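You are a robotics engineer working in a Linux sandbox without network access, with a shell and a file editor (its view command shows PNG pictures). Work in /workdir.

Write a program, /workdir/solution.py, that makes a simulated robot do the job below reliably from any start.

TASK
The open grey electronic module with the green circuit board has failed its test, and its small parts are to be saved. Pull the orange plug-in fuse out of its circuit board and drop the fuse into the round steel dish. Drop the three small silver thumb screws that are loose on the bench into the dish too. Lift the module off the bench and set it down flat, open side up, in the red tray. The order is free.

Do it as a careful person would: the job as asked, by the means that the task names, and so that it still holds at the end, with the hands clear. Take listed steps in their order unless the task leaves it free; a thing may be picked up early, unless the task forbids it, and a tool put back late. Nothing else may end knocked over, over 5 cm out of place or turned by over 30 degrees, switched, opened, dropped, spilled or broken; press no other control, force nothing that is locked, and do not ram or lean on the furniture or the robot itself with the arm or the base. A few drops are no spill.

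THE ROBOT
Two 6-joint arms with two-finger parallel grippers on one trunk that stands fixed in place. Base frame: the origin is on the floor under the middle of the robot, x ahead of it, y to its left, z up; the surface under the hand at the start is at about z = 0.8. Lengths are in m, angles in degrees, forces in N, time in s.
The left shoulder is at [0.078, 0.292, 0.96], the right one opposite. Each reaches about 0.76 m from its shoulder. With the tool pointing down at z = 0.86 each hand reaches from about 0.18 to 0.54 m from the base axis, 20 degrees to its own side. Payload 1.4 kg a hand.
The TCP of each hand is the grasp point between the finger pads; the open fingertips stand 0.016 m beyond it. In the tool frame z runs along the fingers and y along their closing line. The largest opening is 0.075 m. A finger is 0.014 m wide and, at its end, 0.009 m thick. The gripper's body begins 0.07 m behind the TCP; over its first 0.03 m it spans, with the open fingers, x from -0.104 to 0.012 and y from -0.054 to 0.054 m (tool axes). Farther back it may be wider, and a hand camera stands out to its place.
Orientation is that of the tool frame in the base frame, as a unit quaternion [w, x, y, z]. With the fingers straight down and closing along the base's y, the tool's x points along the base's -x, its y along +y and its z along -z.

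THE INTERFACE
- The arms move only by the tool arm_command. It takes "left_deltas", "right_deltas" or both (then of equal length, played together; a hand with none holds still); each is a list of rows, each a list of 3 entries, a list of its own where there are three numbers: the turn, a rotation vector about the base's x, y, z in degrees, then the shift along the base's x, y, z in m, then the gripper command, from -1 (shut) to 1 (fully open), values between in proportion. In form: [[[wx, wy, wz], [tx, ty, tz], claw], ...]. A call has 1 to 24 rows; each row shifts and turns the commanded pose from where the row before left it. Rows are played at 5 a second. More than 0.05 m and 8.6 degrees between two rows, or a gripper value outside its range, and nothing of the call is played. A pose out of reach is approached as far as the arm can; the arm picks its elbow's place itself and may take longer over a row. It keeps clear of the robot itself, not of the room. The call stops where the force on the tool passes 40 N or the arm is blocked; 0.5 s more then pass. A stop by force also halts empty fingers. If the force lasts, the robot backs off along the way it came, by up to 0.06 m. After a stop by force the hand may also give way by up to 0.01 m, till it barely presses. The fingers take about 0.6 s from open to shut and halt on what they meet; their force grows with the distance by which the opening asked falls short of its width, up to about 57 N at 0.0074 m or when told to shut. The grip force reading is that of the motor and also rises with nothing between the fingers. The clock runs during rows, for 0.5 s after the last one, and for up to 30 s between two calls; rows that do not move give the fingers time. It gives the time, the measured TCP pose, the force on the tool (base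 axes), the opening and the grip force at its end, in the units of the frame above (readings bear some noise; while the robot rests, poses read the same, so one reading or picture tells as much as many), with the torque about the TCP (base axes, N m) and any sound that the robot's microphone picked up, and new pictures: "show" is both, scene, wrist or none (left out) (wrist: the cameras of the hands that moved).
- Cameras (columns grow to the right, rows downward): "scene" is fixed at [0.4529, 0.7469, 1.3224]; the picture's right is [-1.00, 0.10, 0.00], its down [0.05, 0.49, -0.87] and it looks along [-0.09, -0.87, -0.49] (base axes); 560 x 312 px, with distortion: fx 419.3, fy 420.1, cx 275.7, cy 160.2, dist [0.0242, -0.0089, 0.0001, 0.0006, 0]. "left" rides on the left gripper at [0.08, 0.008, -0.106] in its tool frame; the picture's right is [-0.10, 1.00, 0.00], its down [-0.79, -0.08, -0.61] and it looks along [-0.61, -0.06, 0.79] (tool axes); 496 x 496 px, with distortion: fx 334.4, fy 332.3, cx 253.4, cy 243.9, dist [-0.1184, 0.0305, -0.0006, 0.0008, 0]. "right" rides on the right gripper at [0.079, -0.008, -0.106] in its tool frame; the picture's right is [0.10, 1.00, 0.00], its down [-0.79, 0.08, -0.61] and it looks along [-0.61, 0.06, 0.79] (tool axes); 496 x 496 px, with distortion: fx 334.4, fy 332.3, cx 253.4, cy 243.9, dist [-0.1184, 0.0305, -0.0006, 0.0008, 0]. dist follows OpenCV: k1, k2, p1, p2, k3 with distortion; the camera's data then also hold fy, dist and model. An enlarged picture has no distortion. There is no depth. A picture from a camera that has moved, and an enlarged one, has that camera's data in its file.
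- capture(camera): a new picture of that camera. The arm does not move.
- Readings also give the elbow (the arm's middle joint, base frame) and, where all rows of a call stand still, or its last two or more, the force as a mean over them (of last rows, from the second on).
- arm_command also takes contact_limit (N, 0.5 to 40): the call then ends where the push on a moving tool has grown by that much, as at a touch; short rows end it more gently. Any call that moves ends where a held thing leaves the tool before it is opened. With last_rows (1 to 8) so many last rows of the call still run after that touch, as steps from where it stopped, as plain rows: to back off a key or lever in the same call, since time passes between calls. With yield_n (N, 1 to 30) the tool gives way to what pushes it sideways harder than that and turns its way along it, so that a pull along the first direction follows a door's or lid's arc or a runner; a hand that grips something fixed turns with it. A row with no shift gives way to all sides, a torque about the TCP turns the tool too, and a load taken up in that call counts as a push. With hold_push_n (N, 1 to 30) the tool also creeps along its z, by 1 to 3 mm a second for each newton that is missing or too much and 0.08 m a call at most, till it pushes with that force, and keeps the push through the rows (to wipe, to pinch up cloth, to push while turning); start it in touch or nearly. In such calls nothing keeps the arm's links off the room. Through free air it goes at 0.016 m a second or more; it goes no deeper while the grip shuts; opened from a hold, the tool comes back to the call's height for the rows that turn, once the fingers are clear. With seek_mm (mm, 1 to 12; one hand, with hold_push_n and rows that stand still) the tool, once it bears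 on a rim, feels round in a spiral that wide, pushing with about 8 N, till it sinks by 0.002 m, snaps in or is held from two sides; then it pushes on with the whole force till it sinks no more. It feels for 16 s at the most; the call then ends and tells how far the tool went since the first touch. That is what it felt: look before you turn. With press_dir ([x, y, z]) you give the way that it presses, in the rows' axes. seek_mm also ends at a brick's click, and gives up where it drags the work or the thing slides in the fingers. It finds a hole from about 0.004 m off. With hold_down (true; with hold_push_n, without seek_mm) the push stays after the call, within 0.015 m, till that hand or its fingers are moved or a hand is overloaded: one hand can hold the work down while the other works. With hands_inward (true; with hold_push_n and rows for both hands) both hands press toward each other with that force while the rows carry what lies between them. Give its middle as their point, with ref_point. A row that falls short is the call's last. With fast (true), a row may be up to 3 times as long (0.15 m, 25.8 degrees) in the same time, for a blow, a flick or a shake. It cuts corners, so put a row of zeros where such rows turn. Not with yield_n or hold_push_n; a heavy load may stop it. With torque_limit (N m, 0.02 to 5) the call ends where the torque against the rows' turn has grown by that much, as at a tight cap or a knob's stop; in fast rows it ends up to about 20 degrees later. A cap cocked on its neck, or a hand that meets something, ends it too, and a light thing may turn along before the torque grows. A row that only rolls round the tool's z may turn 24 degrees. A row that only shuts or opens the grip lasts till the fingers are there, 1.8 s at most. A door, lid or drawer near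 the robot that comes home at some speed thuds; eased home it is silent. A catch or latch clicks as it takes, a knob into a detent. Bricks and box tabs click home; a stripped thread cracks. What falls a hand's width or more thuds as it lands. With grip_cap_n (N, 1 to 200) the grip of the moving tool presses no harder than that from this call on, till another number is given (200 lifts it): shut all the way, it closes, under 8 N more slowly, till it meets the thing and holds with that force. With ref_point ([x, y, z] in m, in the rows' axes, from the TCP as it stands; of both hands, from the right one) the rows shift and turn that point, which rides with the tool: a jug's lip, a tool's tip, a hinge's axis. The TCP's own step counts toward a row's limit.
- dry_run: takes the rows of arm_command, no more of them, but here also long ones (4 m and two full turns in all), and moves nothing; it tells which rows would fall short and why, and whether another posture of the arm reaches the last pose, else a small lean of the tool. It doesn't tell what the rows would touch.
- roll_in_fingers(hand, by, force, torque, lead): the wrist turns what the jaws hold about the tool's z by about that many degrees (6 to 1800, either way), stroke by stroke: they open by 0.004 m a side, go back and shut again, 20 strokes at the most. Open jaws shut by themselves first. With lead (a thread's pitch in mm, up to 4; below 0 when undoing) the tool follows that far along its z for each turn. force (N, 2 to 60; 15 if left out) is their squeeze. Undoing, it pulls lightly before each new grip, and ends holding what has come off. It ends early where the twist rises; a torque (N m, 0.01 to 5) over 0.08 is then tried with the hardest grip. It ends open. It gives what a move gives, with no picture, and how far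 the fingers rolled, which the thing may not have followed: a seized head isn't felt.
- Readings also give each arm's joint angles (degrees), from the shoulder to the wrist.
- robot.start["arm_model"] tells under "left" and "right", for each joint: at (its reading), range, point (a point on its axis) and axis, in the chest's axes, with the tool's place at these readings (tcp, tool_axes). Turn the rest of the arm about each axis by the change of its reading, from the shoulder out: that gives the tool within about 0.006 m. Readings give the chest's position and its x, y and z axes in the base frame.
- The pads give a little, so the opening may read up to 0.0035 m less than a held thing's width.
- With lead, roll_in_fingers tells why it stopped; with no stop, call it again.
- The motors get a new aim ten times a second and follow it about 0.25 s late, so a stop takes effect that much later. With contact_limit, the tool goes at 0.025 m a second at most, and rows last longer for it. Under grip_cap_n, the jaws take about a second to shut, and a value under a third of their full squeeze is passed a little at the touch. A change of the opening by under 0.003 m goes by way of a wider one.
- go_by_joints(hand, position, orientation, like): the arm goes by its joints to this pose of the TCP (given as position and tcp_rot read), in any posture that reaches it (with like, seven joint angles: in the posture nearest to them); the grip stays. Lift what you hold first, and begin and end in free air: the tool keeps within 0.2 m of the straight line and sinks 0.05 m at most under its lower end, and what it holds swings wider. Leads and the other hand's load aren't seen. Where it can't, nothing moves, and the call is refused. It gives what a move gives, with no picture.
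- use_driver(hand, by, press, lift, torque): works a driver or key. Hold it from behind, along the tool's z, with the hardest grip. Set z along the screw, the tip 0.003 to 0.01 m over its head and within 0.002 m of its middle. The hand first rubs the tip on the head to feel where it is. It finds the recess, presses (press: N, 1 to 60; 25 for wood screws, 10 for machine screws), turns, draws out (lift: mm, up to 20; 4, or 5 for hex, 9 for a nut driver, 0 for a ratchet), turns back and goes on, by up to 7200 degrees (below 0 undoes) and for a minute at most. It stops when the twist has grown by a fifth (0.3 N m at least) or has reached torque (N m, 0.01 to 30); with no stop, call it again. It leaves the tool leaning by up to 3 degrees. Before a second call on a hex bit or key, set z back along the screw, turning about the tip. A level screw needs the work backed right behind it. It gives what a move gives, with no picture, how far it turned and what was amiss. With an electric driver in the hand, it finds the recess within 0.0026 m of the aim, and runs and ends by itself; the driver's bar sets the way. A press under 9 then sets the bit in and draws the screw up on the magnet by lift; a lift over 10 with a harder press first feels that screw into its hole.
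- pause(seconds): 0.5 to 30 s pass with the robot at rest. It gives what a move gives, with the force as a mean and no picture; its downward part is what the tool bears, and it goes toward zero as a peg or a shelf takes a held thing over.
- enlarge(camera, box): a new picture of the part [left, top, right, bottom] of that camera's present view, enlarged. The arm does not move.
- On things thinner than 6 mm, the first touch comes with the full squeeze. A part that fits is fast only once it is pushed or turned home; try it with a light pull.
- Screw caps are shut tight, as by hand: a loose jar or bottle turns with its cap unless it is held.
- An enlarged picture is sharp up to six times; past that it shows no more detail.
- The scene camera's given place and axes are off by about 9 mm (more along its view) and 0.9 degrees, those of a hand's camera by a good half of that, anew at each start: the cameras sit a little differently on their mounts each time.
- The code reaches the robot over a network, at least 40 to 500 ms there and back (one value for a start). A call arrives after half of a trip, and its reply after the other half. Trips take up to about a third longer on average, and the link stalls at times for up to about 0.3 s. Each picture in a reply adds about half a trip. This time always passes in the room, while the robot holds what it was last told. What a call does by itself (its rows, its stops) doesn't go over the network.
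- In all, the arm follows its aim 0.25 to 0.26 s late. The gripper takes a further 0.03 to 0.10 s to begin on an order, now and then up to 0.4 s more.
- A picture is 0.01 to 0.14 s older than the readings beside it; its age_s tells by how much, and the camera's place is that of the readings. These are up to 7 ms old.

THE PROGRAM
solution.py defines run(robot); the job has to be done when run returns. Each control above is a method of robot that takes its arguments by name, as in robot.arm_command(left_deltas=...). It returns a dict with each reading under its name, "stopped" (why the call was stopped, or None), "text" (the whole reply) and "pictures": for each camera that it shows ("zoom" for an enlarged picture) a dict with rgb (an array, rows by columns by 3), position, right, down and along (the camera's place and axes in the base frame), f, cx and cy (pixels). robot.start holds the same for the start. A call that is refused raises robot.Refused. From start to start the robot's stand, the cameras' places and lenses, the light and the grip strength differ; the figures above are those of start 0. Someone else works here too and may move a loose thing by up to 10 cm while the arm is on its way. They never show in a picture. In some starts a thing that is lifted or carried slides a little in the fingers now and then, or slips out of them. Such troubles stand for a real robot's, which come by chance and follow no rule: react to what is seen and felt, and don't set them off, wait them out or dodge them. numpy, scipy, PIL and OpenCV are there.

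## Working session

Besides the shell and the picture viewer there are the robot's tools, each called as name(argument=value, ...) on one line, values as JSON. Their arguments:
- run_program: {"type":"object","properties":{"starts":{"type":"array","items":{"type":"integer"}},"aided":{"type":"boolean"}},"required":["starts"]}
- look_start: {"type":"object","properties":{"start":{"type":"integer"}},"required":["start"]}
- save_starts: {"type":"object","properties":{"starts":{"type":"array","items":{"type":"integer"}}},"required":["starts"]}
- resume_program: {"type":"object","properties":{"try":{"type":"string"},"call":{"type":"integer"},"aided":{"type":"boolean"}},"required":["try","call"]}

Start 0 reads:
t: 0.0
left_position: [0.2764, 0.1869, 1.0329]
left_tcp_rot: [-0.002, 0.0, 1.0, -0.002]
left_wrist_force: [0.7, 0.3, 0.0]
left_moment: [0.02, -0.01, 0.01]
left_opening: 0.0749
left_gripper_force: 0.0
left_joint angles: [23.3, 3.7, 0.0, 88.7, 87.6, 89.7, 23.3]
left_elbow: [0.0926, 0.2833, 1.2244]
right_position: [0.3978, -0.3001, 0.8852]
right_tcp_rot: [0.003, -0.001, 1.0, 0.004]
right_wrist_force: [0.1, -0.3, 0.4]
right_moment: [0.0, -0.03, 0.03]
right_opening: 0.0752
right_gripper_force: 0.1
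right_joint angles: [-0.2, 26.7, 0.0, 93.3, 59.7, 89.6, -0.3]
right_elbow: [0.1972, -0.2985, 1.1958]
chest position: [0.0001, -0.0001, 0.9601]
chest axes: [[1.0, 0.0, 0.0], [0.0, 1.0, 0.0], [0.0, 0.0, 1.0]]
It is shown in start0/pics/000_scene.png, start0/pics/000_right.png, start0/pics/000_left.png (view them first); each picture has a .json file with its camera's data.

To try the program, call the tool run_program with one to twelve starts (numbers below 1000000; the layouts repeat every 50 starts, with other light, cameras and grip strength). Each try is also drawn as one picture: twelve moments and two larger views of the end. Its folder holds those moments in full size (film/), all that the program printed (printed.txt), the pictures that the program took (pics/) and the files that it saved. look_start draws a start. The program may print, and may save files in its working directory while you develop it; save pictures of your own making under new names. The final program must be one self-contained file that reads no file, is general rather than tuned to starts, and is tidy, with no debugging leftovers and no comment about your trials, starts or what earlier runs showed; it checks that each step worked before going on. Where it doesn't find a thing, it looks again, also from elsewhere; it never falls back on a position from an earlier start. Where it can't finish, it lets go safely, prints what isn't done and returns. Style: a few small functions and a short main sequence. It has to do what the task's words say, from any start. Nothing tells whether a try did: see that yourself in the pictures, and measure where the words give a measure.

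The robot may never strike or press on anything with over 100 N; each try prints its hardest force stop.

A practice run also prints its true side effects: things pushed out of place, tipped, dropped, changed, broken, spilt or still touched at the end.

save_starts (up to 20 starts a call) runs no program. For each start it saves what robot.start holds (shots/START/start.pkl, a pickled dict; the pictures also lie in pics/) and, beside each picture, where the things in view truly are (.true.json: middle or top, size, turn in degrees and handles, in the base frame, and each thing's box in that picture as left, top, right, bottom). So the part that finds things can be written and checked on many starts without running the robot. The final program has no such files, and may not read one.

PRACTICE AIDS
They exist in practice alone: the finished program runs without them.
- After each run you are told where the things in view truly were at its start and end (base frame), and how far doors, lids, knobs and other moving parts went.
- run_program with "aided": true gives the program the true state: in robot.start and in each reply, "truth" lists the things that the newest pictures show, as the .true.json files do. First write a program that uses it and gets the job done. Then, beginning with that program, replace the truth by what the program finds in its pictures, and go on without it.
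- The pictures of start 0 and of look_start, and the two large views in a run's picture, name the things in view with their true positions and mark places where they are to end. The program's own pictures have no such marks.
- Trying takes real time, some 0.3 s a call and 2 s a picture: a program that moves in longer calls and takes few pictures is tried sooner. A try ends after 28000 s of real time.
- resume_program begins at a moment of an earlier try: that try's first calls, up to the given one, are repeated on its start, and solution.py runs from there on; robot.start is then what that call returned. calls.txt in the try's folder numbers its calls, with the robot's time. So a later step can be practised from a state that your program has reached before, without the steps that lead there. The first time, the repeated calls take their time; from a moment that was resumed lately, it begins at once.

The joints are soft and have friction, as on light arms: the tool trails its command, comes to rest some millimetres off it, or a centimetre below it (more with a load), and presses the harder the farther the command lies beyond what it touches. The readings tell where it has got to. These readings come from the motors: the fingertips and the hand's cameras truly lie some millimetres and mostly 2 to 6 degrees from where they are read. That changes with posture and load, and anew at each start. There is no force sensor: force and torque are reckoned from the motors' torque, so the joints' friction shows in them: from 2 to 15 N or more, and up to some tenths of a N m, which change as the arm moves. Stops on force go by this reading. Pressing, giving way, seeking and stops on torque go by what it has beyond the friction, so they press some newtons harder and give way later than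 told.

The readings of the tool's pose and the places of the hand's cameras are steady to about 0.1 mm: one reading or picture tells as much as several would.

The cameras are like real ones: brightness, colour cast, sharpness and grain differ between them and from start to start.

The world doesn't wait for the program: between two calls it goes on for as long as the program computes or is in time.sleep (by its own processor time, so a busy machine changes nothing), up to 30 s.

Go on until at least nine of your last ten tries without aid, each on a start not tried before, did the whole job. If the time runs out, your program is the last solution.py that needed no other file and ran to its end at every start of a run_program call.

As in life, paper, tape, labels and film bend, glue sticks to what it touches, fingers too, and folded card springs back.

```bash
cd /workdir; ls -laR . | head -50; cat start0/pics/*.json; nproc; free -g; python3 -c "import cv2, scipy, numpy; print(cv2.__version__, scipy.__version__, numpy.__version__)"; python3 --version; pip list 2>/dev/null
```

```text
.:
total 16
drwxr-xr-x  4 agent agent 4096 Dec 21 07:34 .
drwxr-xr-x 22 root  root  4096 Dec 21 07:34 ..
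drwxr-xr-x  2 agent agent 4096 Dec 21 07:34 pics
drwxr-xr-x  3 agent agent 4096 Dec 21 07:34 start0

./pics:
total 8
drwxr-xr-x 2 agent agent 4096 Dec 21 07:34 .
drwxr-xr-x 4 agent agent 4096 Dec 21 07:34 ..

./start0:
total 12
drwxr-xr-x 3 agent agent 4096 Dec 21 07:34 .
drwxr-xr-x 4 agent agent 4096 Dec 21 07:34 ..
drwxr-xr-x 2 agent agent 4096 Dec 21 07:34 pics

./start0/pics:
total 796
drwxr-xr-x 2 agent agent   4096 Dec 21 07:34 .
drwxr-xr-x 3 agent agent   4096 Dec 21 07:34 ..
-rw-r--r-- 1 agent agent    278 Jan  1  1970 000_left.json
-rw-r--r-- 1 agent agent 296996 Jan  1  1970 000_left.png
-rw-r--r-- 1 agent agent    277 Jan  1  1970 000_right.json
-rw-r--r-- 1 agent agent 248023 Jan  1  1970 000_right.png
-rw-r--r-- 1 agent agent    274 Jan  1  1970 000_scene.json
-rw-r--r-- 1 agent agent 242624 Jan  1  1970 000_scene.png
{"position": [0.1969, 0.1955, 1.1397], "right": [0.0962, 0.9954, -0.004], "down": [0.7889, -0.0738, 0.6101], "along": [0.6069, -0.0619, -0.7923], "f": 334.4, "cx": 253.4, "cy": 243.9, "fy": 332.3, "dist": [-0.1184, 0.0305, -0.0006, 0.0008, 0], "model": "radial", "age_s": 0.072}{"position": [0.318, -0.3084, 0.9911], "right": [-0.1013, 0.9949, 0.0058], "down": [0.7838, 0.0763, 0.6163], "along": [0.6127, 0.0669, -0.7875], "f": 334.4, "cx": 253.4, "cy": 243.9, "fy": 332.3, "dist": [-0.1184, 0.0305, -0.0006, 0.0008, 0], "model": "radial", "age_s": 0.073}{"position": [0.4529, 0.7469, 1.3224], "right": [-0.9951, 0.0986, 0.0], "down": [0.0482, 0.4866, -0.8723], "along": [-0.086, -0.8681, -0.489], "f": 419.3, "cx": 275.7, "cy": 160.2, "fy": 420.1, "dist": [0.0242, -0.0089, 0.0001, 0.0006, 0], "model": "radial", "age_s": 0.088}2
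               total        used        free      shared  buff/cache   available
Mem:               3           0           3           0           0           3
Swap:              0           0           0
4.12.0 1.16.1 2.3.5
Python 3.13.15
```

View /workdir/start0/pics/000_scene.png

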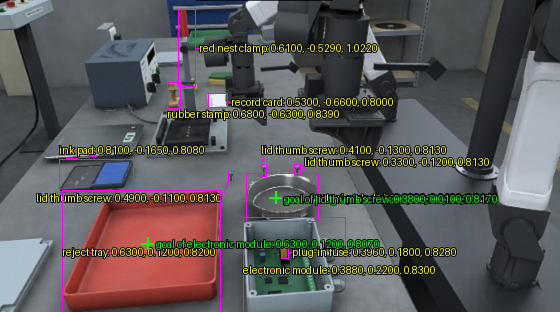

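View /workdir/start0/pics/000_right.png

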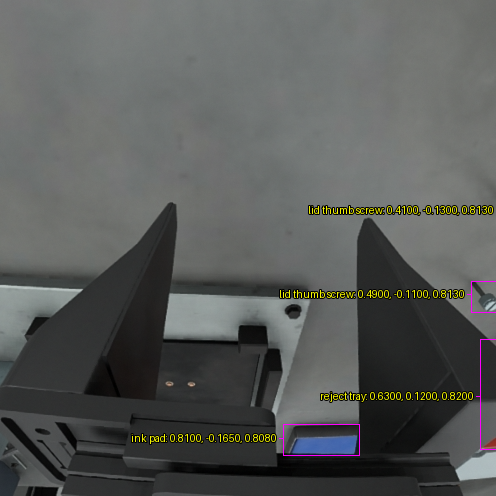

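View /workdir/start0/pics/000_left.png

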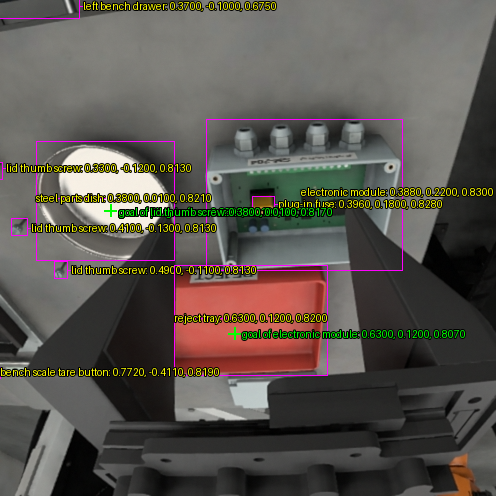

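save_starts(starts=[0,1,2,3,4,5,6,7,8,9,10,11,12,13,14,15,16,17,18,19])

```text
shots/0: start.pkl, pics/000_scene.true.json, pics/000_right.true.json, pics/000_left.true.json
shots/1: start.pkl, pics/000_scene.true.json, pics/000_right.true.json, pics/000_left.true.json
shots/2: start.pkl, pics/000_scene.true.json, pics/000_right.true.json, pics/000_left.true.json
shots/3: start.pkl, pics/000_scene.true.json, pics/000_right.true.json, pics/000_left.true.json
shots/4: start.pkl, pics/000_scene.true.json, pics/000_right.true.json, pics/000_left.true.json
shots/5: start.pkl, pics/000_scene.true.json, pics/000_right.true.json, pics/000_left.true.json
shots/6: start.pkl, pics/000_scene.true.json, pics/000_right.true.json, pics/000_left.true.json
shots/7: start.pkl, pics/000_scene.true.json, pics/000_right.true.json, pics/000_left.true.json
shots/8: start.pkl, pics/000_scene.true.json, pics/000_right.true.json, pics/000_left.true.json
shots/9: start.pkl, pics/000_scene.true.json, pics/000_right.true.json, pics/000_left.true.json
shots/10: start.pkl, pics/000_scene.true.json, pics/000_right.true.json, pics/000_left.true.json
shots/11: start.pkl, pics/000_scene.true.json, pics/000_right.true.json, pics/000_left.true.json
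shots/12: start.pkl, pics/000_scene.true.json, pics/000_right.true.json, pics/000_left.true.json
shots/13: start.pkl, pics/000_scene.true.json, pics/000_right.true.json, pics/000_left.true.json
shots/14: start.pkl, pics/000_scene.true.json, pics/000_right.true.json, pics/000_left.true.json
shots/15: start.pkl, pics/000_scene.true.json, pics/000_right.true.json, pics/000_left.true.json
shots/16: start.pkl, pics/000_scene.true.json, pics/000_right.true.json, pics/000_left.true.json
shots/17: start.pkl, pics/000_scene.true.json, pics/000_right.true.json, pics/000_left.true.json
shots/18: start.pkl, pics/000_scene.true.json, pics/000_right.true.json, pics/000_left.true.json
shots/19: start.pkl, pics/000_scene.true.json, pics/000_right.true.json, pics/000_left.true.json
```

```bash
cd /workdir; ls -R shots | head -40; cat shots/0/pics/*.true.json 2>/dev/null || cat shots/0/*.true.json
```

```text
shots:
0
1
10
11
12
13
14
15
16
17
18
19
2
3
4
5
6
7
8
9

shots/0:
pics
start.pkl

shots/0/pics:
000_left.json
000_left.png
000_left.true.json
000_right.json
000_right.png
000_right.true.json
000_scene.json
000_scene.png
000_scene.true.json

shots/1:
pics
start.pkl
{"time_s": 0.0, "things": [{"name": "electronic module", "centre": [0.388, 0.22, 0.83], "size": [0.18, 0.154, 0.06], "yaw": -90.0, "tilt": 0, "foot_top_z": [0.8, 0.86], "box": [206, 119, 402, 270]}, {"name": "plug-in fuse", "centre": [0.396, 0.18, 0.828], "size": [0.022, 0.01, 0.029], "yaw": -90.0, "tilt": 0, "foot_top_z": [0.813, 0.842], "box": [252, 196, 274, 215]}, {"name": "steel parts dish", "centre": [0.38, 0.01, 0.821], "size": [0.15, 0.146, 0.042], "yaw": -90.0, "tilt": 0, "foot_top_z": [0.8, 0.842], "box": [36, 141, 174, 260]}, {"name": "lid thumb screw", "centre": [0.33, -0.12, 0.813], "size": [0.012, 0.012, 0.027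], "yaw": -90.0, "tilt": 0, "foot_top_z": [0.8, 0.827], "box": [-13, 162, 2, 179]}, {"name": "lid thumb screw", "centre": [0.41, -0.13, 0.813], "size": [0.012, 0.012, 0.027], "yaw": -90.0, "tilt": 0, "foot_top_z": [0.8, 0.827], "box": [11, 218, 27, 235]}, {"name": "lid thumb screw", "centre": [0.49, -0.11, 0.813], "size": [0.012, 0.012, 0.027], "yaw": -90.0, "tilt": 0, "foot_top_z": [0.8, 0.827], "box": [54, 261, 67, 278]}, {"name": "reject tray", "centre": [0.63, 0.12, 0.82], "size": [0.27, 0.235, 0.04], "yaw": -90.0, "tilt": 0, "foot_top_z": [0.8, 0.84], "box": [174, 265, 327, 375]}, {"name": "left bench drawer", "centre": [0.37, -0.1, 0.675], "handles": [[0.175, -0.1, 0.7]], "moves": "slides", "axis": [-1.0, 0.0, 0.0], "now": 0.0, "shut_open": [0.0, 0.36], "box": [-5, -17, 79, 18]}, {"name": "red nest clamp", "centre": [0.61, -0.529, 1.022], "handles": [[0.61, -0.557, 1.081]], "moves": "turns", "axis": [1.0, 0.0, 0.0], "pivot": [0.61, -0.505, 0.92], "now": 95.0, "shut_open": [-2.0, 95.0]}, {"name": "record card", "centre": [0.53, -0.66, 0.8], "size": [0.127, 0.076, 0.0], "yaw": -87.0, "tilt": 0, "foot_top_z": [0.8, 0.8]}, {"name": "bench scale tare button", "centre": [0.772, -0.411, 0.819], "handles": [[0.772, -0.411, 0.821]], "moves": "slides", "axis": [0.0, 0.0, -1.0], "now": -0.0, "shut_open": [0.0, 0.002], "box": [-9, 367, 0, 373]}, {"name": "ink pad", "centre": [0.81, -0.165, 0.808], "size": [0.11, 0.144, 0.016], "yaw": -90.0, "tilt": 0, "foot_top_z": [0.8, 0.816]}, {"name": "rubber stamp", "centre": [0.68, -0.63, 0.839], "size": [0.062, 0.032, 0.078], "yaw": -90.0, "tilt": 0, "foot_top_z": [0.8, 0.878]}]}{"time_s": 0.0, "things": [{"name": "electronic module", "centre": [0.388, 0.22, 0.83], "size": [0.18, 0.154, 0.06], "yaw": -90.0, "tilt": 0, "foot_top_z": [0.8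, 0.86]}, {"name": "plug-in fuse", "centre": [0.396, 0.18, 0.828], "size": [0.022, 0.01, 0.029], "yaw": -90.0, "tilt": 0, "foot_top_z": [0.813, 0.842]}, {"name": "steel parts dish", "centre": [0.38, 0.01, 0.821], "size": [0.15, 0.146, 0.042], "yaw": -90.0, "tilt": 0, "foot_top_z": [0.8, 0.842]}, {"name": "lid thumb screw", "centre": [0.33, -0.12, 0.813], "size": [0.012, 0.012, 0.027], "yaw": -90.0, "tilt": 0, "foot_top_z": [0.8, 0.827]}, {"name": "lid thumb screw", "centre": [0.41, -0.13, 0.813], "size": [0.012, 0.012, 0.027], "yaw": -90.0, "tilt": 0, "foot_top_z": [0.8, 0.827], "box": [500, 195, 522, 225]}, {"name": "lid thumb screw", "centre": [0.49, -0.11, 0.813], "size": [0.012, 0.012, 0.027], "yaw": -90.0, "tilt": 0, "foot_top_z": [0.8, 0.827], "box": [471, 281, 500, 312]}, {"name": "reject tray", "centre": [0.63, 0.12, 0.82], "size": [0.27, 0.235, 0.04], "yaw": -90.0, "tilt": 0, "foot_top_z": [0.8, 0.84], "box": [480, 339, 520, 449]}, {"name": "left bench drawer", "centre": [0.37, -0.1, 0.675], "handles": [[0.175, -0.1, 0.7]], "moves": "slides", "axis": [-1.0, 0.0, 0.0], "now": 0.0, "shut_open": [0.0, 0.36]}, {"name": "red nest clamp", "centre": [0.61, -0.529, 1.022], "handles": [[0.61, -0.557, 1.081]], "moves": "turns", "axis": [1.0, 0.0, 0.0], "pivot": [0.61, -0.505, 0.92], "now": 95.0, "shut_open": [-2.0, 95.0]}, {"name": "record card", "centre": [0.53, -0.66, 0.8], "size": [0.127, 0.076, 0.0], "yaw": -87.0, "tilt": 0, "foot_top_z": [0.8, 0.8]}, {"name": "bench scale tare button", "centre": [0.772, -0.411, 0.819], "handles": [[0.772, -0.411, 0.821]], "moves": "slides", "axis": [0.0, 0.0, -1.0], "now": -0.0, "shut_open": [0.0, 0.002]}, {"name": "ink pad", "centre": [0.81, -0.165, 0.808], "size": [0.11, 0.144, 0.016], "yaw": -90.0, "tilt": 0, "foot_top_z": [0.8, 0.816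], "box": [283, 424, 359, 455]}, {"name": "rubber stamp", "centre": [0.68, -0.63, 0.839], "size": [0.062, 0.032, 0.078], "yaw": -90.0, "tilt": 0, "foot_top_z": [0.8, 0.878]}]}{"time_s": 0.0, "things": [{"name": "electronic module", "centre": [0.388, 0.22, 0.83], "size": [0.18, 0.154, 0.06], "yaw": -90.0, "tilt": 0, "foot_top_z": [0.8, 0.86], "box": [243, 217, 345, 320]}, {"name": "plug-in fuse", "centre": [0.396, 0.18, 0.828], "size": [0.022, 0.01, 0.029], "yaw": -90.0, "tilt": 0, "foot_top_z": [0.813, 0.842], "box": [281, 241, 288, 258]}, {"name": "steel parts dish", "centre": [0.38, 0.01, 0.821], "size": [0.15, 0.146, 0.042], "yaw": -90.0, "tilt": 0, "foot_top_z": [0.8, 0.842], "box": [246, 173, 318, 221]}, {"name": "lid thumb screw", "centre": [0.33, -0.12, 0.813], "size": [0.012, 0.012, 0.027], "yaw": -90.0, "tilt": 0, "foot_top_z": [0.8, 0.827], "box": [294, 164, 300, 175]}, {"name": "lid thumb screw", "centre": [0.41, -0.13, 0.813], "size": [0.012, 0.012, 0.027], "yaw": -90.0, "tilt": 0, "foot_top_z": [0.8, 0.827], "box": [261, 164, 266, 176]}, {"name": "lid thumb screw", "centre": [0.49, -0.11, 0.813], "size": [0.012, 0.012, 0.027], "yaw": -90.0, "tilt": 0, "foot_top_z": [0.8, 0.827], "box": [228, 171, 233, 181]}, {"name": "reject tray", "centre": [0.63, 0.12, 0.82], "size": [0.27, 0.235, 0.04], "yaw": -90.0, "tilt": 0, "foot_top_z": [0.8, 0.84], "box": [62, 190, 220, 312]}, {"name": "left bench drawer", "centre": [0.37, -0.1, 0.675], "handles": [[0.175, -0.1, 0.7]], "moves": "slides", "axis": [-1.0, 0.0, 0.0], "now": 0.0, "shut_open": [0.0, 0.36]}, {"name": "red nest clamp", "centre": [0.61, -0.529, 1.022], "handles": [[0.61, -0.557, 1.081]], "moves": "turns", "axis": [1.0, 0.0, 0.0], "pivot": [0.61, -0.505, 0.92], "now": 95.0, "shut_open": [-2.0, 95.0], "box": [178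, 9, 195, 86]}, {"name": "record card", "centre": [0.53, -0.66, 0.8], "size": [0.127, 0.076, 0.0], "yaw": -87.0, "tilt": 0, "foot_top_z": [0.8, 0.8], "box": [208, 93, 227, 107]}, {"name": "bench scale tare button", "centre": [0.772, -0.411, 0.819], "handles": [[0.772, -0.411, 0.821]], "moves": "slides", "axis": [0.0, 0.0, -1.0], "now": -0.0, "shut_open": [0.0, 0.002]}, {"name": "ink pad", "centre": [0.81, -0.165, 0.808], "size": [0.11, 0.144, 0.016], "yaw": -90.0, "tilt": 0, "foot_top_z": [0.8, 0.816], "box": [59, 159, 133, 191]}, {"name": "rubber stamp", "centre": [0.68, -0.63, 0.839], "size": [0.062, 0.032, 0.078], "yaw": -90.0, "tilt": 0, "foot_top_z": [0.8, 0.878], "box": [167, 82, 180, 108]}]}
```

save_starts(starts=[20,21,22,23,24,25,26,27,28,29,30,31,32,33,34,35,36,37,38,39])

```text
shots/20: start.pkl, pics/000_scene.true.json, pics/000_right.true.json, pics/000_left.true.json
shots/21: start.pkl, pics/000_scene.true.json, pics/000_right.true.json, pics/000_left.true.json
shots/22: start.pkl, pics/000_scene.true.json, pics/000_right.true.json, pics/000_left.true.json
shots/23: start.pkl, pics/000_scene.true.json, pics/000_right.true.json, pics/000_left.true.json
shots/24: start.pkl, pics/000_scene.true.json, pics/000_right.true.json, pics/000_left.true.json
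shots/25: start.pkl, pics/000_scene.true.json, pics/000_right.true.json, pics/000_left.true.json
shots/26: start.pkl, pics/000_scene.true.json, pics/000_right.true.json, pics/000_left.true.json
shots/27: start.pkl, pics/000_scene.true.json, pics/000_right.true.json, pics/000_left.true.json
shots/28: start.pkl, pics/000_scene.true.json, pics/000_right.true.json, pics/000_left.true.json
shots/29: start.pkl, pics/000_scene.true.json, pics/000_right.true.json, pics/000_left.true.json
shots/30: start.pkl, pics/000_scene.true.json, pics/000_right.true.json, pics/000_left.true.json
shots/31: start.pkl, pics/000_scene.true.json, pics/000_right.true.json, pics/000_left.true.json
shots/32: start.pkl, pics/000_scene.true.json, pics/000_right.true.json, pics/000_left.true.json
shots/33: start.pkl, pics/000_scene.true.json, pics/000_right.true.json, pics/000_left.true.json
shots/34: start.pkl, pics/000_scene.true.json, pics/000_right.true.json, pics/000_left.true.json
shots/35: start.pkl, pics/000_scene.true.json, pics/000_right.true.json, pics/000_left.true.json
shots/36: start.pkl, pics/000_scene.true.json, pics/000_right.true.json, pics/000_left.true.json
shots/37: start.pkl, pics/000_scene.true.json, pics/000_right.true.json, pics/000_left.true.json
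shots/38: start.pkl, pics/000_scene.true.json, pics/000_right.true.json, pics/000_left.true.json
shots/39: start.pkl, pics/000_scene.true.json, pics/000_right.true.json, pics/000_left.true.json
```

```bash
cd /workdir; mkdir -p tmp; cat > tmp/list.py <<'E'
import json,glob,pickle,sys
import numpy as np
for s in range(int(sys.argv[1]),int(sys.argv[2])):
    d=json.load(open(f'shots/{s}/pics/000_scene.true.json'))
    st=pickle.load(open(f'shots/{s}/start.pkl','rb'))
    print('==',s, 'L',st['left_position'],'R',st['right_position'], 'cam', st['pictures']['scene']['position'])
    for t in d['things']:
        if t['name'] in('electronic module','plug-in fuse','steel parts dish','lid thumb screw','reject tray'):
            print('   ',t['name'],t['centre'],t['size'],t['yaw'],t['tilt'],t['foot_top_z'])
    print('    others:',[(t['name'],t['centre']) for t in d['things'] if t['name'] not in('electronic module','plug-in fuse','steel parts dish','lid thumb screw','reject tray')])
E
python3 tmp/list.py 0 20
python3 - <<'E'
import pickle
st=pickle.load(open('/workdir/shots/0/start.pkl','rb'))
for k,v in st.items():
    if k=='pictures':
        for c,p in v.items(): print(c,{a:(b if a!='rgb' else b.shape) for a,b in p.items()})
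    else: print(k,v)
E
```

```text
== 0 L [0.2764, 0.1869, 1.0329] R [0.3978, -0.3001, 0.8852] cam [0.4529 0.7469 1.3224]
    electronic module [0.388, 0.22, 0.83] [0.18, 0.154, 0.06] -90.0 0 [0.8, 0.86]
    plug-in fuse [0.396, 0.18, 0.828] [0.022, 0.01, 0.029] -90.0 0 [0.813, 0.842]
    steel parts dish [0.38, 0.01, 0.821] [0.15, 0.146, 0.042] -90.0 0 [0.8, 0.842]
    lid thumb screw [0.33, -0.12, 0.813] [0.012, 0.012, 0.027] -90.0 0 [0.8, 0.827]
    lid thumb screw [0.41, -0.13, 0.813] [0.012, 0.012, 0.027] -90.0 0 [0.8, 0.827]
    lid thumb screw [0.49, -0.11, 0.813] [0.012, 0.012, 0.027] -90.0 0 [0.8, 0.827]
    reject tray [0.63, 0.12, 0.82] [0.27, 0.235, 0.04] -90.0 0 [0.8, 0.84]
    others: [('left bench drawer', [0.37, -0.1, 0.675]), ('red nest clamp', [0.61, -0.529, 1.022]), ('record card', [0.53, -0.66, 0.8]), ('bench scale tare button', [0.772, -0.411, 0.819]), ('ink pad', [0.81, -0.165, 0.808]), ('rubber stamp', [0.68, -0.63, 0.839])]
== 1 L [0.3062, 0.3, 1.0321] R [0.2875, -0.1719, 1.0324] cam [ 1.5547 -0.2462  1.3631]
    electronic module [0.438, 0.12, 0.83] [0.18, 0.154, 0.06] -90.0 0 [0.8, 0.86]
    plug-in fuse [0.446, 0.08, 0.828] [0.022, 0.01, 0.029] -90.0 0 [0.813, 0.842]
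    steel parts dish [0.43, -0.09, 0.821] [0.15, 0.146, 0.042] -90.0 0 [0.8, 0.842]
    lid thumb screw [0.38, -0.22, 0.813] [0.012, 0.012, 0.027] -90.0 0 [0.8, 0.827]
    lid thumb screw [0.46, -0.23, 0.813] [0.012, 0.012, 0.027] -90.0 0 [0.8, 0.827]
    lid thumb screw [0.54, -0.21, 0.813] [0.012, 0.012, 0.027] -90.0 0 [0.8, 0.827]
    reject tray [0.68, 0.02, 0.82] [0.27, 0.235, 0.04] -90.0 0 [0.8, 0.84]
    others: [('left bench drawer', [0.42, -0.2, 0.675])]
== 2 L [0.2458, 0.484, 1.0314] R [0.3986, -0.3008, 0.8846] cam [ 1.2526 -0.3178  1.2354]
    electronic module [0.438, 0.22, 0.83] [0.18, 0.154, 0.06] -90.0 0 [0.8, 0.86]
    plug-in fuse [0.446, 0.18, 0.828] [0.022, 0.01, 0.029] -90.0 0 [0.813, 0.842]
    steel parts dish [0.43, 0.01, 0.821] [0.15, 0.146, 0.042] -90.0 0 [0.8, 0.842]
    lid thumb screw [0.38, -0.12, 0.813] [0.012, 0.012, 0.027] -90.0 0 [0.8, 0.827]
    lid thumb screw [0.46, -0.13, 0.813] [0.012, 0.012, 0.027] -90.0 0 [0.8, 0.827]
    lid thumb screw [0.54, -0.11, 0.813] [0.012, 0.012, 0.027] -90.0 0 [0.8, 0.827]
    reject tray [0.68, 0.12, 0.82] [0.27, 0.235, 0.04] -90.0 0 [0.8, 0.84]
    others: [('contact pins', [0.66, -0.37, 0.816]), ('left bench drawer', [0.42, -0.1, 0.675]), ('red nest clamp', [0.66, -0.529, 1.022])]
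== 3 L [0.2597, 0.4605, 1.0308] R [0.397, -0.3006, 0.8845] cam [1.3763 0.2559 1.3052]
    electronic module [0.488, 0.17, 0.83] [0.18, 0.154, 0.06] -90.0 0 [0.8, 0.86]
    plug-in fuse [0.496, 0.13, 0.828] [0.022, 0.01, 0.029] -90.0 0 [0.813, 0.842]
    steel parts dish [0.48, -0.04, 0.821] [0.15, 0.146, 0.042] -90.0 0 [0.8, 0.842]
    lid thumb screw [0.43, -0.17, 0.813] [0.012, 0.012, 0.027] -90.0 0 [0.8, 0.827]
    lid thumb screw [0.51, -0.18, 0.813] [0.012, 0.012, 0.027] -90.0 0 [0.8, 0.827]
    lid thumb screw [0.59, -0.16, 0.813] [0.012, 0.012, 0.027] -90.0 0 [0.8, 0.827]
    reject tray [0.73, 0.07, 0.82] [0.27, 0.235, 0.04] -90.0 0 [0.8, 0.84]
    others: [('left bench drawer', [0.47, -0.15, 0.675])]
== 4 L [0.3937, 0.3004, 0.89] R [0.3968, -0.3006, 0.8841] cam [1.021  0.442  1.3057]
    electronic module [0.388, 0.17, 0.83] [0.18, 0.154, 0.06] -90.0 0 [0.8, 0.86]
    plug-in fuse [0.396, 0.13, 0.828] [0.022, 0.01, 0.029] -90.0 0 [0.813, 0.842]
    steel parts dish [0.38, -0.04, 0.821] [0.15, 0.146, 0.042] -90.0 0 [0.8, 0.842]
    lid thumb screw [0.33, -0.17, 0.813] [0.012, 0.012, 0.027] -90.0 0 [0.8, 0.827]
    lid thumb screw [0.41, -0.18, 0.813] [0.012, 0.012, 0.027] -90.0 0 [0.8, 0.827]
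    lid thumb screw [0.49, -0.16, 0.813] [0.012, 0.012, 0.027] -90.0 0 [0.8, 0.827]
    reject tray [0.63, 0.07, 0.82] [0.27, 0.235, 0.04] -90.0 0 [0.8, 0.84]
    others: [('red nest clamp', [0.61, -0.579, 1.022]), ('ink pad', [0.81, -0.215, 0.808]), ('bench scale tare button', [0.772, -0.461, 0.819]), ('record card', [0.53, -0.71, 0.8])]
== 5 L [0.3054, 0.3005, 1.0316] R [0.2469, -0.1153, 1.0332] cam [ 1.0836 -0.4651  1.1551]
    electronic module [0.438, 0.17, 0.83] [0.18, 0.154, 0.06] -90.0 0 [0.8, 0.86]
    plug-in fuse [0.446, 0.13, 0.828] [0.022, 0.01, 0.029] -90.0 0 [0.813, 0.842]
    steel parts dish [0.43, -0.04, 0.821] [0.15, 0.146, 0.042] -90.0 0 [0.8, 0.842]
    lid thumb screw [0.38, -0.17, 0.813] [0.012, 0.012, 0.027] -90.0 0 [0.8, 0.827]
    lid thumb screw [0.46, -0.18, 0.813] [0.012, 0.012, 0.027] -90.0 0 [0.8, 0.827]
    lid thumb screw [0.54, -0.16, 0.813] [0.012, 0.012, 0.027] -90.0 0 [0.8, 0.827]
    reject tray [0.68, 0.07, 0.82] [0.27, 0.235, 0.04] -90.0 0 [0.8, 0.84]
    others: [('left bench drawer', [0.42, -0.15, 0.675])]
== 6 L [0.2407, 0.4816, 1.0318] R [0.3983, -0.301, 0.8848] cam [1.2635 0.17   1.2783]
    electronic module [0.388, 0.22, 0.83] [0.18, 0.154, 0.06] -90.0 0 [0.8, 0.86]
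    plug-in fuse [0.396, 0.18, 0.828] [0.022, 0.01, 0.029] -90.0 0 [0.813, 0.842]
    steel parts dish [0.38, 0.01, 0.821] [0.15, 0.146, 0.042] -90.0 0 [0.8, 0.842]
    lid thumb screw [0.33, -0.12, 0.813] [0.012, 0.012, 0.027] -90.0 0 [0.8, 0.827]
    lid thumb screw [0.41, -0.13, 0.813] [0.012, 0.012, 0.027] -90.0 0 [0.8, 0.827]
    lid thumb screw [0.49, -0.11, 0.813] [0.012, 0.012, 0.027] -90.0 0 [0.8, 0.827]
    reject tray [0.63, 0.12, 0.82] [0.27, 0.235, 0.04] -90.0 0 [0.8, 0.84]
    others: [('left bench drawer', [0.37, -0.1, 0.675]), ('ink pad', [0.81, -0.165, 0.808])]
== 7 L [0.3056, 0.3023, 1.0327] R [0.2792, -0.1817, 1.033] cam [ 1.1594 -0.3762  1.2003]
    electronic module [0.438, 0.12, 0.83] [0.18, 0.154, 0.06] -90.0 0 [0.8, 0.86]
    plug-in fuse [0.446, 0.08, 0.828] [0.022, 0.01, 0.029] -90.0 0 [0.813, 0.842]
    steel parts dish [0.43, -0.09, 0.821] [0.15, 0.146, 0.042] -90.0 0 [0.8, 0.842]
    lid thumb screw [0.38, -0.22, 0.813] [0.012, 0.012, 0.027] -90.0 0 [0.8, 0.827]
    lid thumb screw [0.46, -0.23, 0.813] [0.012, 0.012, 0.027] -90.0 0 [0.8, 0.827]
    lid thumb screw [0.54, -0.21, 0.813] [0.012, 0.012, 0.027] -90.0 0 [0.8, 0.827]
    reject tray [0.68, 0.02, 0.82] [0.27, 0.235, 0.04] -90.0 0 [0.8, 0.84]
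    others: [('left bench drawer', [0.42, -0.2, 0.675])]
== 8 L [0.2459, 0.4838, 1.0297] R [0.3983, -0.3011, 0.8849] cam [ 1.1629 -0.4019  1.3345]
    electronic module [0.438, 0.22, 0.83] [0.18, 0.154, 0.06] -90.0 0 [0.8, 0.86]
    plug-in fuse [0.446, 0.18, 0.828] [0.022, 0.01, 0.029] -90.0 0 [0.813, 0.842]
    steel parts dish [0.43, 0.01, 0.821] [0.15, 0.146, 0.042] -90.0 0 [0.8, 0.842]
    lid thumb screw [0.38, -0.12, 0.813] [0.012, 0.012, 0.027] -90.0 0 [0.8, 0.827]
    lid thumb screw [0.46, -0.13, 0.813] [0.012, 0.012, 0.027] -90.0 0 [0.8, 0.827]
    lid thumb screw [0.54, -0.11, 0.813] [0.012, 0.012, 0.027] -90.0 0 [0.8, 0.827]
    reject tray [0.68, 0.12, 0.82] [0.27, 0.235, 0.04] -90.0 0 [0.8, 0.84]
    others: [('left bench drawer', [0.42, -0.1, 0.675]), ('red nest clamp', [0.66, -0.529, 1.022])]
== 9 L [0.3057, 0.2996, 1.0329] R [0.2447, -0.1223, 1.0329] cam [1.284  0.272  1.2186]
    electronic module [0.488, 0.17, 0.83] [0.18, 0.154, 0.06] -90.0 0 [0.8, 0.86]
    plug-in fuse [0.496, 0.13, 0.828] [0.022, 0.01, 0.029] -90.0 0 [0.813, 0.842]
    steel parts dish [0.48, -0.04, 0.821] [0.15, 0.146, 0.042] -90.0 0 [0.8, 0.842]
    lid thumb screw [0.43, -0.17, 0.813] [0.012, 0.012, 0.027] -90.0 0 [0.8, 0.827]
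    lid thumb screw [0.51, -0.18, 0.813] [0.012, 0.012, 0.027] -90.0 0 [0.8, 0.827]
    lid thumb screw [0.59, -0.16, 0.813] [0.012, 0.012, 0.027] -90.0 0 [0.8, 0.827]
    reject tray [0.73, 0.07, 0.82] [0.27, 0.235, 0.04] -90.0 0 [0.8, 0.84]
    others: [('left bench drawer', [0.47, -0.15, 0.675])]
== 10 L [0.2618, 0.4607, 1.0306] R [0.3969, -0.3028, 0.8843] cam [ 1.0825 -0.455   1.1937]
    electronic module [0.388, 0.17, 0.83] [0.18, 0.154, 0.06] -90.0 0 [0.8, 0.86]
    plug-in fuse [0.396, 0.13, 0.828] [0.022, 0.01, 0.029] -90.0 0 [0.813, 0.842]
    steel parts dish [0.38, -0.04, 0.821] [0.15, 0.146, 0.042] -90.0 0 [0.8, 0.842]
    lid thumb screw [0.33, -0.17, 0.813] [0.012, 0.012, 0.027] -90.0 0 [0.8, 0.827]
    lid thumb screw [0.41, -0.18, 0.813] [0.012, 0.012, 0.027] -90.0 0 [0.8, 0.827]
    lid thumb screw [0.49, -0.16, 0.813] [0.012, 0.012, 0.027] -90.0 0 [0.8, 0.827]
    reject tray [0.63, 0.07, 0.82] [0.27, 0.235, 0.04] -90.0 0 [0.8, 0.84]
    others: [('ink pad', [0.81, -0.215, 0.808])]
== 11 L [0.3979, 0.3004, 0.885] R [0.3982, -0.303, 0.8842] cam [1.1458 0.3361 1.3123]
    electronic module [0.438, 0.17, 0.83] [0.18, 0.154, 0.06] -90.0 0 [0.8, 0.86]
    plug-in fuse [0.446, 0.13, 0.828] [0.022, 0.01, 0.029] -90.0 0 [0.813, 0.842]
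    steel parts dish [0.43, -0.04, 0.821] [0.15, 0.146, 0.042] -90.0 0 [0.8, 0.842]
    lid thumb screw [0.38, -0.17, 0.813] [0.012, 0.012, 0.027] -90.0 0 [0.8, 0.827]
    lid thumb screw [0.46, -0.18, 0.813] [0.012, 0.012, 0.027] -90.0 0 [0.8, 0.827]
    lid thumb screw [0.54, -0.16, 0.813] [0.012, 0.012, 0.027] -90.0 0 [0.8, 0.827]
    reject tray [0.68, 0.07, 0.82] [0.27, 0.235, 0.04] -90.0 0 [0.8, 0.84]
    others: [('red nest clamp', [0.66, -0.579, 1.022])]
== 12 L [0.2398, 0.4803, 1.0321] R [0.3981, -0.3027, 0.8844] cam [1.2692 0.1715 1.2787]
    electronic module [0.388, 0.22, 0.83] [0.18, 0.154, 0.06] -90.0 0 [0.8, 0.86]
    plug-in fuse [0.396, 0.18, 0.828] [0.022, 0.01, 0.029] -90.0 0 [0.813, 0.842]
    steel parts dish [0.38, 0.01, 0.821] [0.15, 0.146, 0.042] -90.0 0 [0.8, 0.842]
    lid thumb screw [0.33, -0.12, 0.813] [0.012, 0.012, 0.027] -90.0 0 [0.8, 0.827]
    lid thumb screw [0.41, -0.13, 0.813] [0.012, 0.012, 0.027] -90.0 0 [0.8, 0.827]
    lid thumb screw [0.49, -0.11, 0.813] [0.012, 0.012, 0.027] -90.0 0 [0.8, 0.827]
    reject tray [0.63, 0.12, 0.82] [0.27, 0.235, 0.04] -90.0 0 [0.8, 0.84]
    others: [('left bench drawer', [0.37, -0.1, 0.675]), ('red nest clamp', [0.61, -0.529, 1.022]), ('ink pad', [0.81, -0.165, 0.808]), ('rubber stamp', [0.68, -0.63, 0.839])]
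== 13 L [0.2788, 0.4407, 1.0298] R [0.2919, -0.1681, 1.0351] cam [0.7687 0.8289 1.3371]
    electronic module [0.438, 0.12, 0.83] [0.18, 0.154, 0.06] -90.0 0 [0.8, 0.86]
    plug-in fuse [0.446, 0.08, 0.828] [0.022, 0.01, 0.029] -90.0 0 [0.813, 0.842]
    steel parts dish [0.43, -0.09, 0.821] [0.15, 0.146, 0.042] -90.0 0 [0.8, 0.842]
    lid thumb screw [0.38, -0.22, 0.813] [0.012, 0.012, 0.027] -90.0 0 [0.8, 0.827]
    lid thumb screw [0.46, -0.23, 0.813] [0.012, 0.012, 0.027] -90.0 0 [0.8, 0.827]
    lid thumb screw [0.54, -0.21, 0.813] [0.012, 0.012, 0.027] -90.0 0 [0.8, 0.827]
    reject tray [0.68, 0.02, 0.82] [0.27, 0.235, 0.04] -90.0 0 [0.8, 0.84]
    others: [('left bench drawer', [0.42, -0.2, 0.675])]
== 14 L [0.242, 0.4808, 1.0322] R [0.3961, -0.3019, 0.8844] cam [ 1.2231 -0.366   1.2605]
    electronic module [0.438, 0.22, 0.83] [0.18, 0.154, 0.06] -90.0 0 [0.8, 0.86]
    plug-in fuse [0.446, 0.18, 0.828] [0.022, 0.01, 0.029] -90.0 0 [0.813, 0.842]
    steel parts dish [0.43, 0.01, 0.821] [0.15, 0.146, 0.042] -90.0 0 [0.8, 0.842]
    lid thumb screw [0.38, -0.12, 0.813] [0.012, 0.012, 0.027] -90.0 0 [0.8, 0.827]
    lid thumb screw [0.46, -0.13, 0.813] [0.012, 0.012, 0.027] -90.0 0 [0.8, 0.827]
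    lid thumb screw [0.54, -0.11, 0.813] [0.012, 0.012, 0.027] -90.0 0 [0.8, 0.827]
    reject tray [0.68, 0.12, 0.82] [0.27, 0.235, 0.04] -90.0 0 [0.8, 0.84]
    others: [('contact pins', [0.66, -0.37, 0.816]), ('left bench drawer', [0.42, -0.1, 0.675]), ('red nest clamp', [0.66, -0.529, 1.022])]
== 15 L [0.2605, 0.459, 1.0316] R [0.2481, -0.1169, 1.0334] cam [1.194  0.6194 1.2709]
    electronic module [0.488, 0.17, 0.83] [0.18, 0.154, 0.06] -90.0 0 [0.8, 0.86]
    plug-in fuse [0.496, 0.13, 0.828] [0.022, 0.01, 0.029] -90.0 0 [0.813, 0.842]
    steel parts dish [0.48, -0.04, 0.821] [0.15, 0.146, 0.042] -90.0 0 [0.8, 0.842]
    lid thumb screw [0.43, -0.17, 0.813] [0.012, 0.012, 0.027] -90.0 0 [0.8, 0.827]
    lid thumb screw [0.51, -0.18, 0.813] [0.012, 0.012, 0.027] -90.0 0 [0.8, 0.827]
    lid thumb screw [0.59, -0.16, 0.813] [0.012, 0.012, 0.027] -90.0 0 [0.8, 0.827]
    reject tray [0.73, 0.07, 0.82] [0.27, 0.235, 0.04] -90.0 0 [0.8, 0.84]
    others: [('left bench drawer', [0.47, -0.15, 0.675])]
== 16 L [0.2595, 0.459, 1.032] R [0.2465, -0.1228, 1.0356] cam [1.2759 0.0281 1.167 ]
    electronic module [0.388, 0.17, 0.83] [0.18, 0.154, 0.06] -90.0 0 [0.8, 0.86]
    plug-in fuse [0.396, 0.13, 0.828] [0.022, 0.01, 0.029] -90.0 0 [0.813, 0.842]
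    steel parts dish [0.38, -0.04, 0.821] [0.15, 0.146, 0.042] -90.0 0 [0.8, 0.842]
    lid thumb screw [0.33, -0.17, 0.813] [0.012, 0.012, 0.027] -90.0 0 [0.8, 0.827]
    lid thumb screw [0.41, -0.18, 0.813] [0.012, 0.012, 0.027] -90.0 0 [0.8, 0.827]
    lid thumb screw [0.49, -0.16, 0.813] [0.012, 0.012, 0.027] -90.0 0 [0.8, 0.827]
    reject tray [0.63, 0.07, 0.82] [0.27, 0.235, 0.04] -90.0 0 [0.8, 0.84]
    others: [('left bench drawer', [0.37, -0.15, 0.675])]
== 17 L [0.2625, 0.4615, 1.0309] R [0.2523, -0.1078, 1.0327] cam [1.3088 0.2153 1.2463]
    electronic module [0.438, 0.17, 0.83] [0.18, 0.154, 0.06] -90.0 0 [0.8, 0.86]
    plug-in fuse [0.446, 0.13, 0.828] [0.022, 0.01, 0.029] -90.0 0 [0.813, 0.842]
    steel parts dish [0.43, -0.04, 0.821] [0.15, 0.146, 0.042] -90.0 0 [0.8, 0.842]
    lid thumb screw [0.38, -0.17, 0.813] [0.012, 0.012, 0.027] -90.0 0 [0.8, 0.827]
    lid thumb screw [0.46, -0.18, 0.813] [0.012, 0.012, 0.027] -90.0 0 [0.8, 0.827]
    lid thumb screw [0.54, -0.16, 0.813] [0.012, 0.012, 0.027] -90.0 0 [0.8, 0.827]
    reject tray [0.68, 0.07, 0.82] [0.27, 0.235, 0.04] -90.0 0 [0.8, 0.84]
    others: [('left bench drawer', [0.42, -0.15, 0.675])]
== 18 L [0.2431, 0.4853, 1.0305] R [0.3991, -0.3031, 0.8846] cam [ 1.2051 -0.2967  1.1935]
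    electronic module [0.388, 0.22, 0.83] [0.18, 0.154, 0.06] -90.0 0 [0.8, 0.86]
    plug-in fuse [0.396, 0.18, 0.828] [0.022, 0.01, 0.029] -90.0 0 [0.813, 0.842]
    steel parts dish [0.38, 0.01, 0.821] [0.15, 0.146, 0.042] -90.0 0 [0.8, 0.842]
    lid thumb screw [0.33, -0.12, 0.813] [0.012, 0.012, 0.027] -90.0 0 [0.8, 0.827]
    lid thumb screw [0.41, -0.13, 0.813] [0.012, 0.012, 0.027] -90.0 0 [0.8, 0.827]
    lid thumb screw [0.49, -0.11, 0.813] [0.012, 0.012, 0.027] -90.0 0 [0.8, 0.827]
    reject tray [0.63, 0.12, 0.82] [0.27, 0.235, 0.04] -90.0 0 [0.8, 0.84]
    others: [('contact pins', [0.61, -0.37, 0.816]), ('left bench drawer', [0.37, -0.1, 0.675]), ('ink pad', [0.81, -0.165, 0.808])]
== 19 L [0.3061, 0.2998, 1.0318] R [0.2845, -0.1729, 1.0328] cam [1.2746 0.0344 1.1982]
    electronic module [0.438, 0.12, 0.83] [0.18, 0.154, 0.06] -90.0 0 [0.8, 0.86]
    plug-in fuse [0.446, 0.08, 0.828] [0.022, 0.01, 0.029] -90.0 0 [0.813, 0.842]
    steel parts dish [0.43, -0.09, 0.821] [0.15, 0.146, 0.042] -90.0 0 [0.8, 0.842]
    lid thumb screw [0.38, -0.22, 0.813] [0.012, 0.012, 0.027] -90.0 0 [0.8, 0.827]
    lid thumb screw [0.46, -0.23, 0.813] [0.012, 0.012, 0.027] -90.0 0 [0.8, 0.827]
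    lid thumb screw [0.54, -0.21, 0.813] [0.012, 0.012, 0.027] -90.0 0 [0.8, 0.827]
    reject tray [0.68, 0.02, 0.82] [0.27, 0.235, 0.04] -90.0 0 [0.8, 0.84]
    others: [('left bench drawer', [0.42, -0.2, 0.675])]
stopped None
text t: 0.0
left_position: [0.2764, 0.1869, 1.0329]
left_tcp_rot: [-0.002, 0.0, 1.0, -0.002]
left_wrist_force: [0.7, 0.3, 0.0]
left_moment: [0.02, -0.01, 0.01]
left_opening: 0.0749
left_gripper_force: 0.0
left_joint angles: [23.3, 3.7, 0.0, 88.7, 87.6, 89.7, 23.3]
left_elbow: [0.0926, 0.2833, 1.2244]
right_position: [0.3978, -0.3001, 0.8852]
right_tcp_rot: [0.003, -0.001, 1.0, 0.004]
right_wrist_force: [0.1, -0.3, 0.4]
right_moment: [0.0, -0.03, 0.03]
right_opening: 0.0752
right_gripper_force: 0.1
right_joint angles: [-0.2, 26.7, 0.0, 93.3, 59.7, 89.6, -0.3]
right_elbow: [0.1972, -0.2985, 1.1958]
chest position: [0.0001, -0.0001, 0.9601]
chest axes: [[1.0, 0.0, 0.0], [0.0, 1.0, 0.0], [0.0, 0.0, 1.0]]
t 0.0
left_position [0.2764, 0.1869, 1.0329]
left_tcp_rot [-0.002, 0.0, 1.0, -0.002]
left_wrist_force [0.7, 0.3, 0.0]
left_moment [0.02, -0.01, 0.01]
left_opening 0.0749
left_gripper_force 0.0
left_joint angles [23.3, 3.7, 0.0, 88.7, 87.6, 89.7, 23.3]
left_elbow [0.0926, 0.2833, 1.2244]
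right_position [0.3978, -0.3001, 0.8852]
right_tcp_rot [0.003, -0.001, 1.0, 0.004]
right_wrist_force [0.1, -0.3, 0.4]
right_moment [0.0, -0.03, 0.03]
right_opening 0.0752
right_gripper_force 0.1
right_joint angles [-0.2, 26.7, 0.0, 93.3, 59.7, 89.6, -0.3]
right_elbow [0.1972, -0.2985, 1.1958]
chest position [0.0001, -0.0001, 0.9601]
chest axes [[1.0, 0.0, 0.0], [0.0, 1.0, 0.0], [0.0, 0.0, 1.0]]
scene {'position': array([0.4529, 0.7469, 1.3224]), 'right': array([-0.9951,  0.0986,  0.    ]), 'down': array([ 0.0482,  0.4866, -0.8723]), 'along': array([-0.086 , -0.8681, -0.489 ]), 'f': 419.3, 'cx': 275.7, 'cy': 160.2, 'fy': 420.1, 'dist': array([ 0.0242, -0.0089,  0.0001,  0.0006,  0.    ]), 'model': 'radial', 'age_s': 0.088, 'rgb': (312, 560, 3)}
right {'position': array([ 0.318 , -0.3084,  0.9911]), 'right': array([-0.1013,  0.9949,  0.0058]), 'down': array([0.7838, 0.0763, 0.6163]), 'along': array([ 0.6127,  0.0669, -0.7875]), 'f': 334.4, 'cx': 253.4, 'cy': 243.9, 'fy': 332.3, 'dist': array([-0.1184,  0.0305, -0.0006,  0.0008,  0.    ]), 'model': 'radial', 'age_s': 0.073, 'rgb': (496, 496, 3)}
left {'position': array([0.1969, 0.1955, 1.1397]), 'right': array([ 0.0962,  0.9954, -0.004 ]), 'down': array([ 0.7889, -0.0738,  0.6101]), 'along': array([ 0.6069, -0.0619, -0.7923]), 'f': 334.4, 'cx': 253.4, 'cy': 243.9, 'fy': 332.3, 'dist': array([-0.1184,  0.0305, -0.0006,  0.0008,  0.    ]), 'model': 'radial', 'age_s': 0.072, 'rgb': (496, 496, 3)}
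arm_model {'left': {'at': [23.32, 3.7, 0.0, 88.74, 87.64, 89.74, 23.28], 'range': [[-148.0, 173.0], [-88.0, 118.0], [0.0, 0.0], [2.0, 175.0], [-88.0, 88.0], [2.0, 178.0], [-118.0, 118.0]], 'point': [[0.06, 0.3, -0.0409], [0.0784, 0.2921, 0.0], [0.0784, 0.2921, 0.0], [0.094, 0.2853, 0.2635], [0.3211, 0.1874, 0.313], [0.3573, 0.1718, 0.2389], [0.3209, 0.1873, 0.2037]], 'axis': [[0.0, 0.0, -1.0], [0.3959, 0.9183, 0.0], [0.0, 0.0, 0.0], [0.3959, 0.9183, 0.0], [0.3959, 0.9183, 0.0], [0.9183, -0.3959, -0.0014], [0.003, 0.0036, 1.0]], 'slides': [False, False, False, False, False, False, False], 'tcp': [0.2765, 0.1869, 0.0728], 'tool_axes': [[-1.0, 0.0007, 0.003], [0.0007, 1.0, -0.0036], [-0.003, -0.0036, -1.0]]}, 'right': {'at': [-0.18, 26.66, 0.0, 93.33, 59.75, 89.62, -0.28], 'range': [[-148.0, 173.0], [-88.0, 118.0], [0.0, 0.0], [2.0, 175.0], [-88.0, 88.0], [2.0, 178.0], [-118.0, 118.0]], 'point': [[0.06, -0.3, -0.0409], [0.08, -0.3, 0.0], [0.08, -0.3, 0.0], [0.1984, -0.3004, 0.2359], [0.4406, -0.3012, 0.1655], [0.4805, -0.3013, 0.0917], [0.4412, -0.301, 0.0562]], 'axis': [[0.0, 0.0, 1.0], [0.0032, 1.0, 0.0], [0.0, 0.0, 0.0], [0.0032, 1.0, 0.0], [0.0032, 1.0, 0.0], [-1.0, 0.0032, -0.0047], [0.0047, 0.0067, -1.0]], 'slides': [False, False, False, False, False, False, False], 'tcp': [0.3978, -0.3002, -0.075], 'tool_axes': [[-1.0, -0.0016, -0.0047], [-0.0017, 1.0, 0.0067], [0.0047, 0.0067, -1.0]]}}
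```

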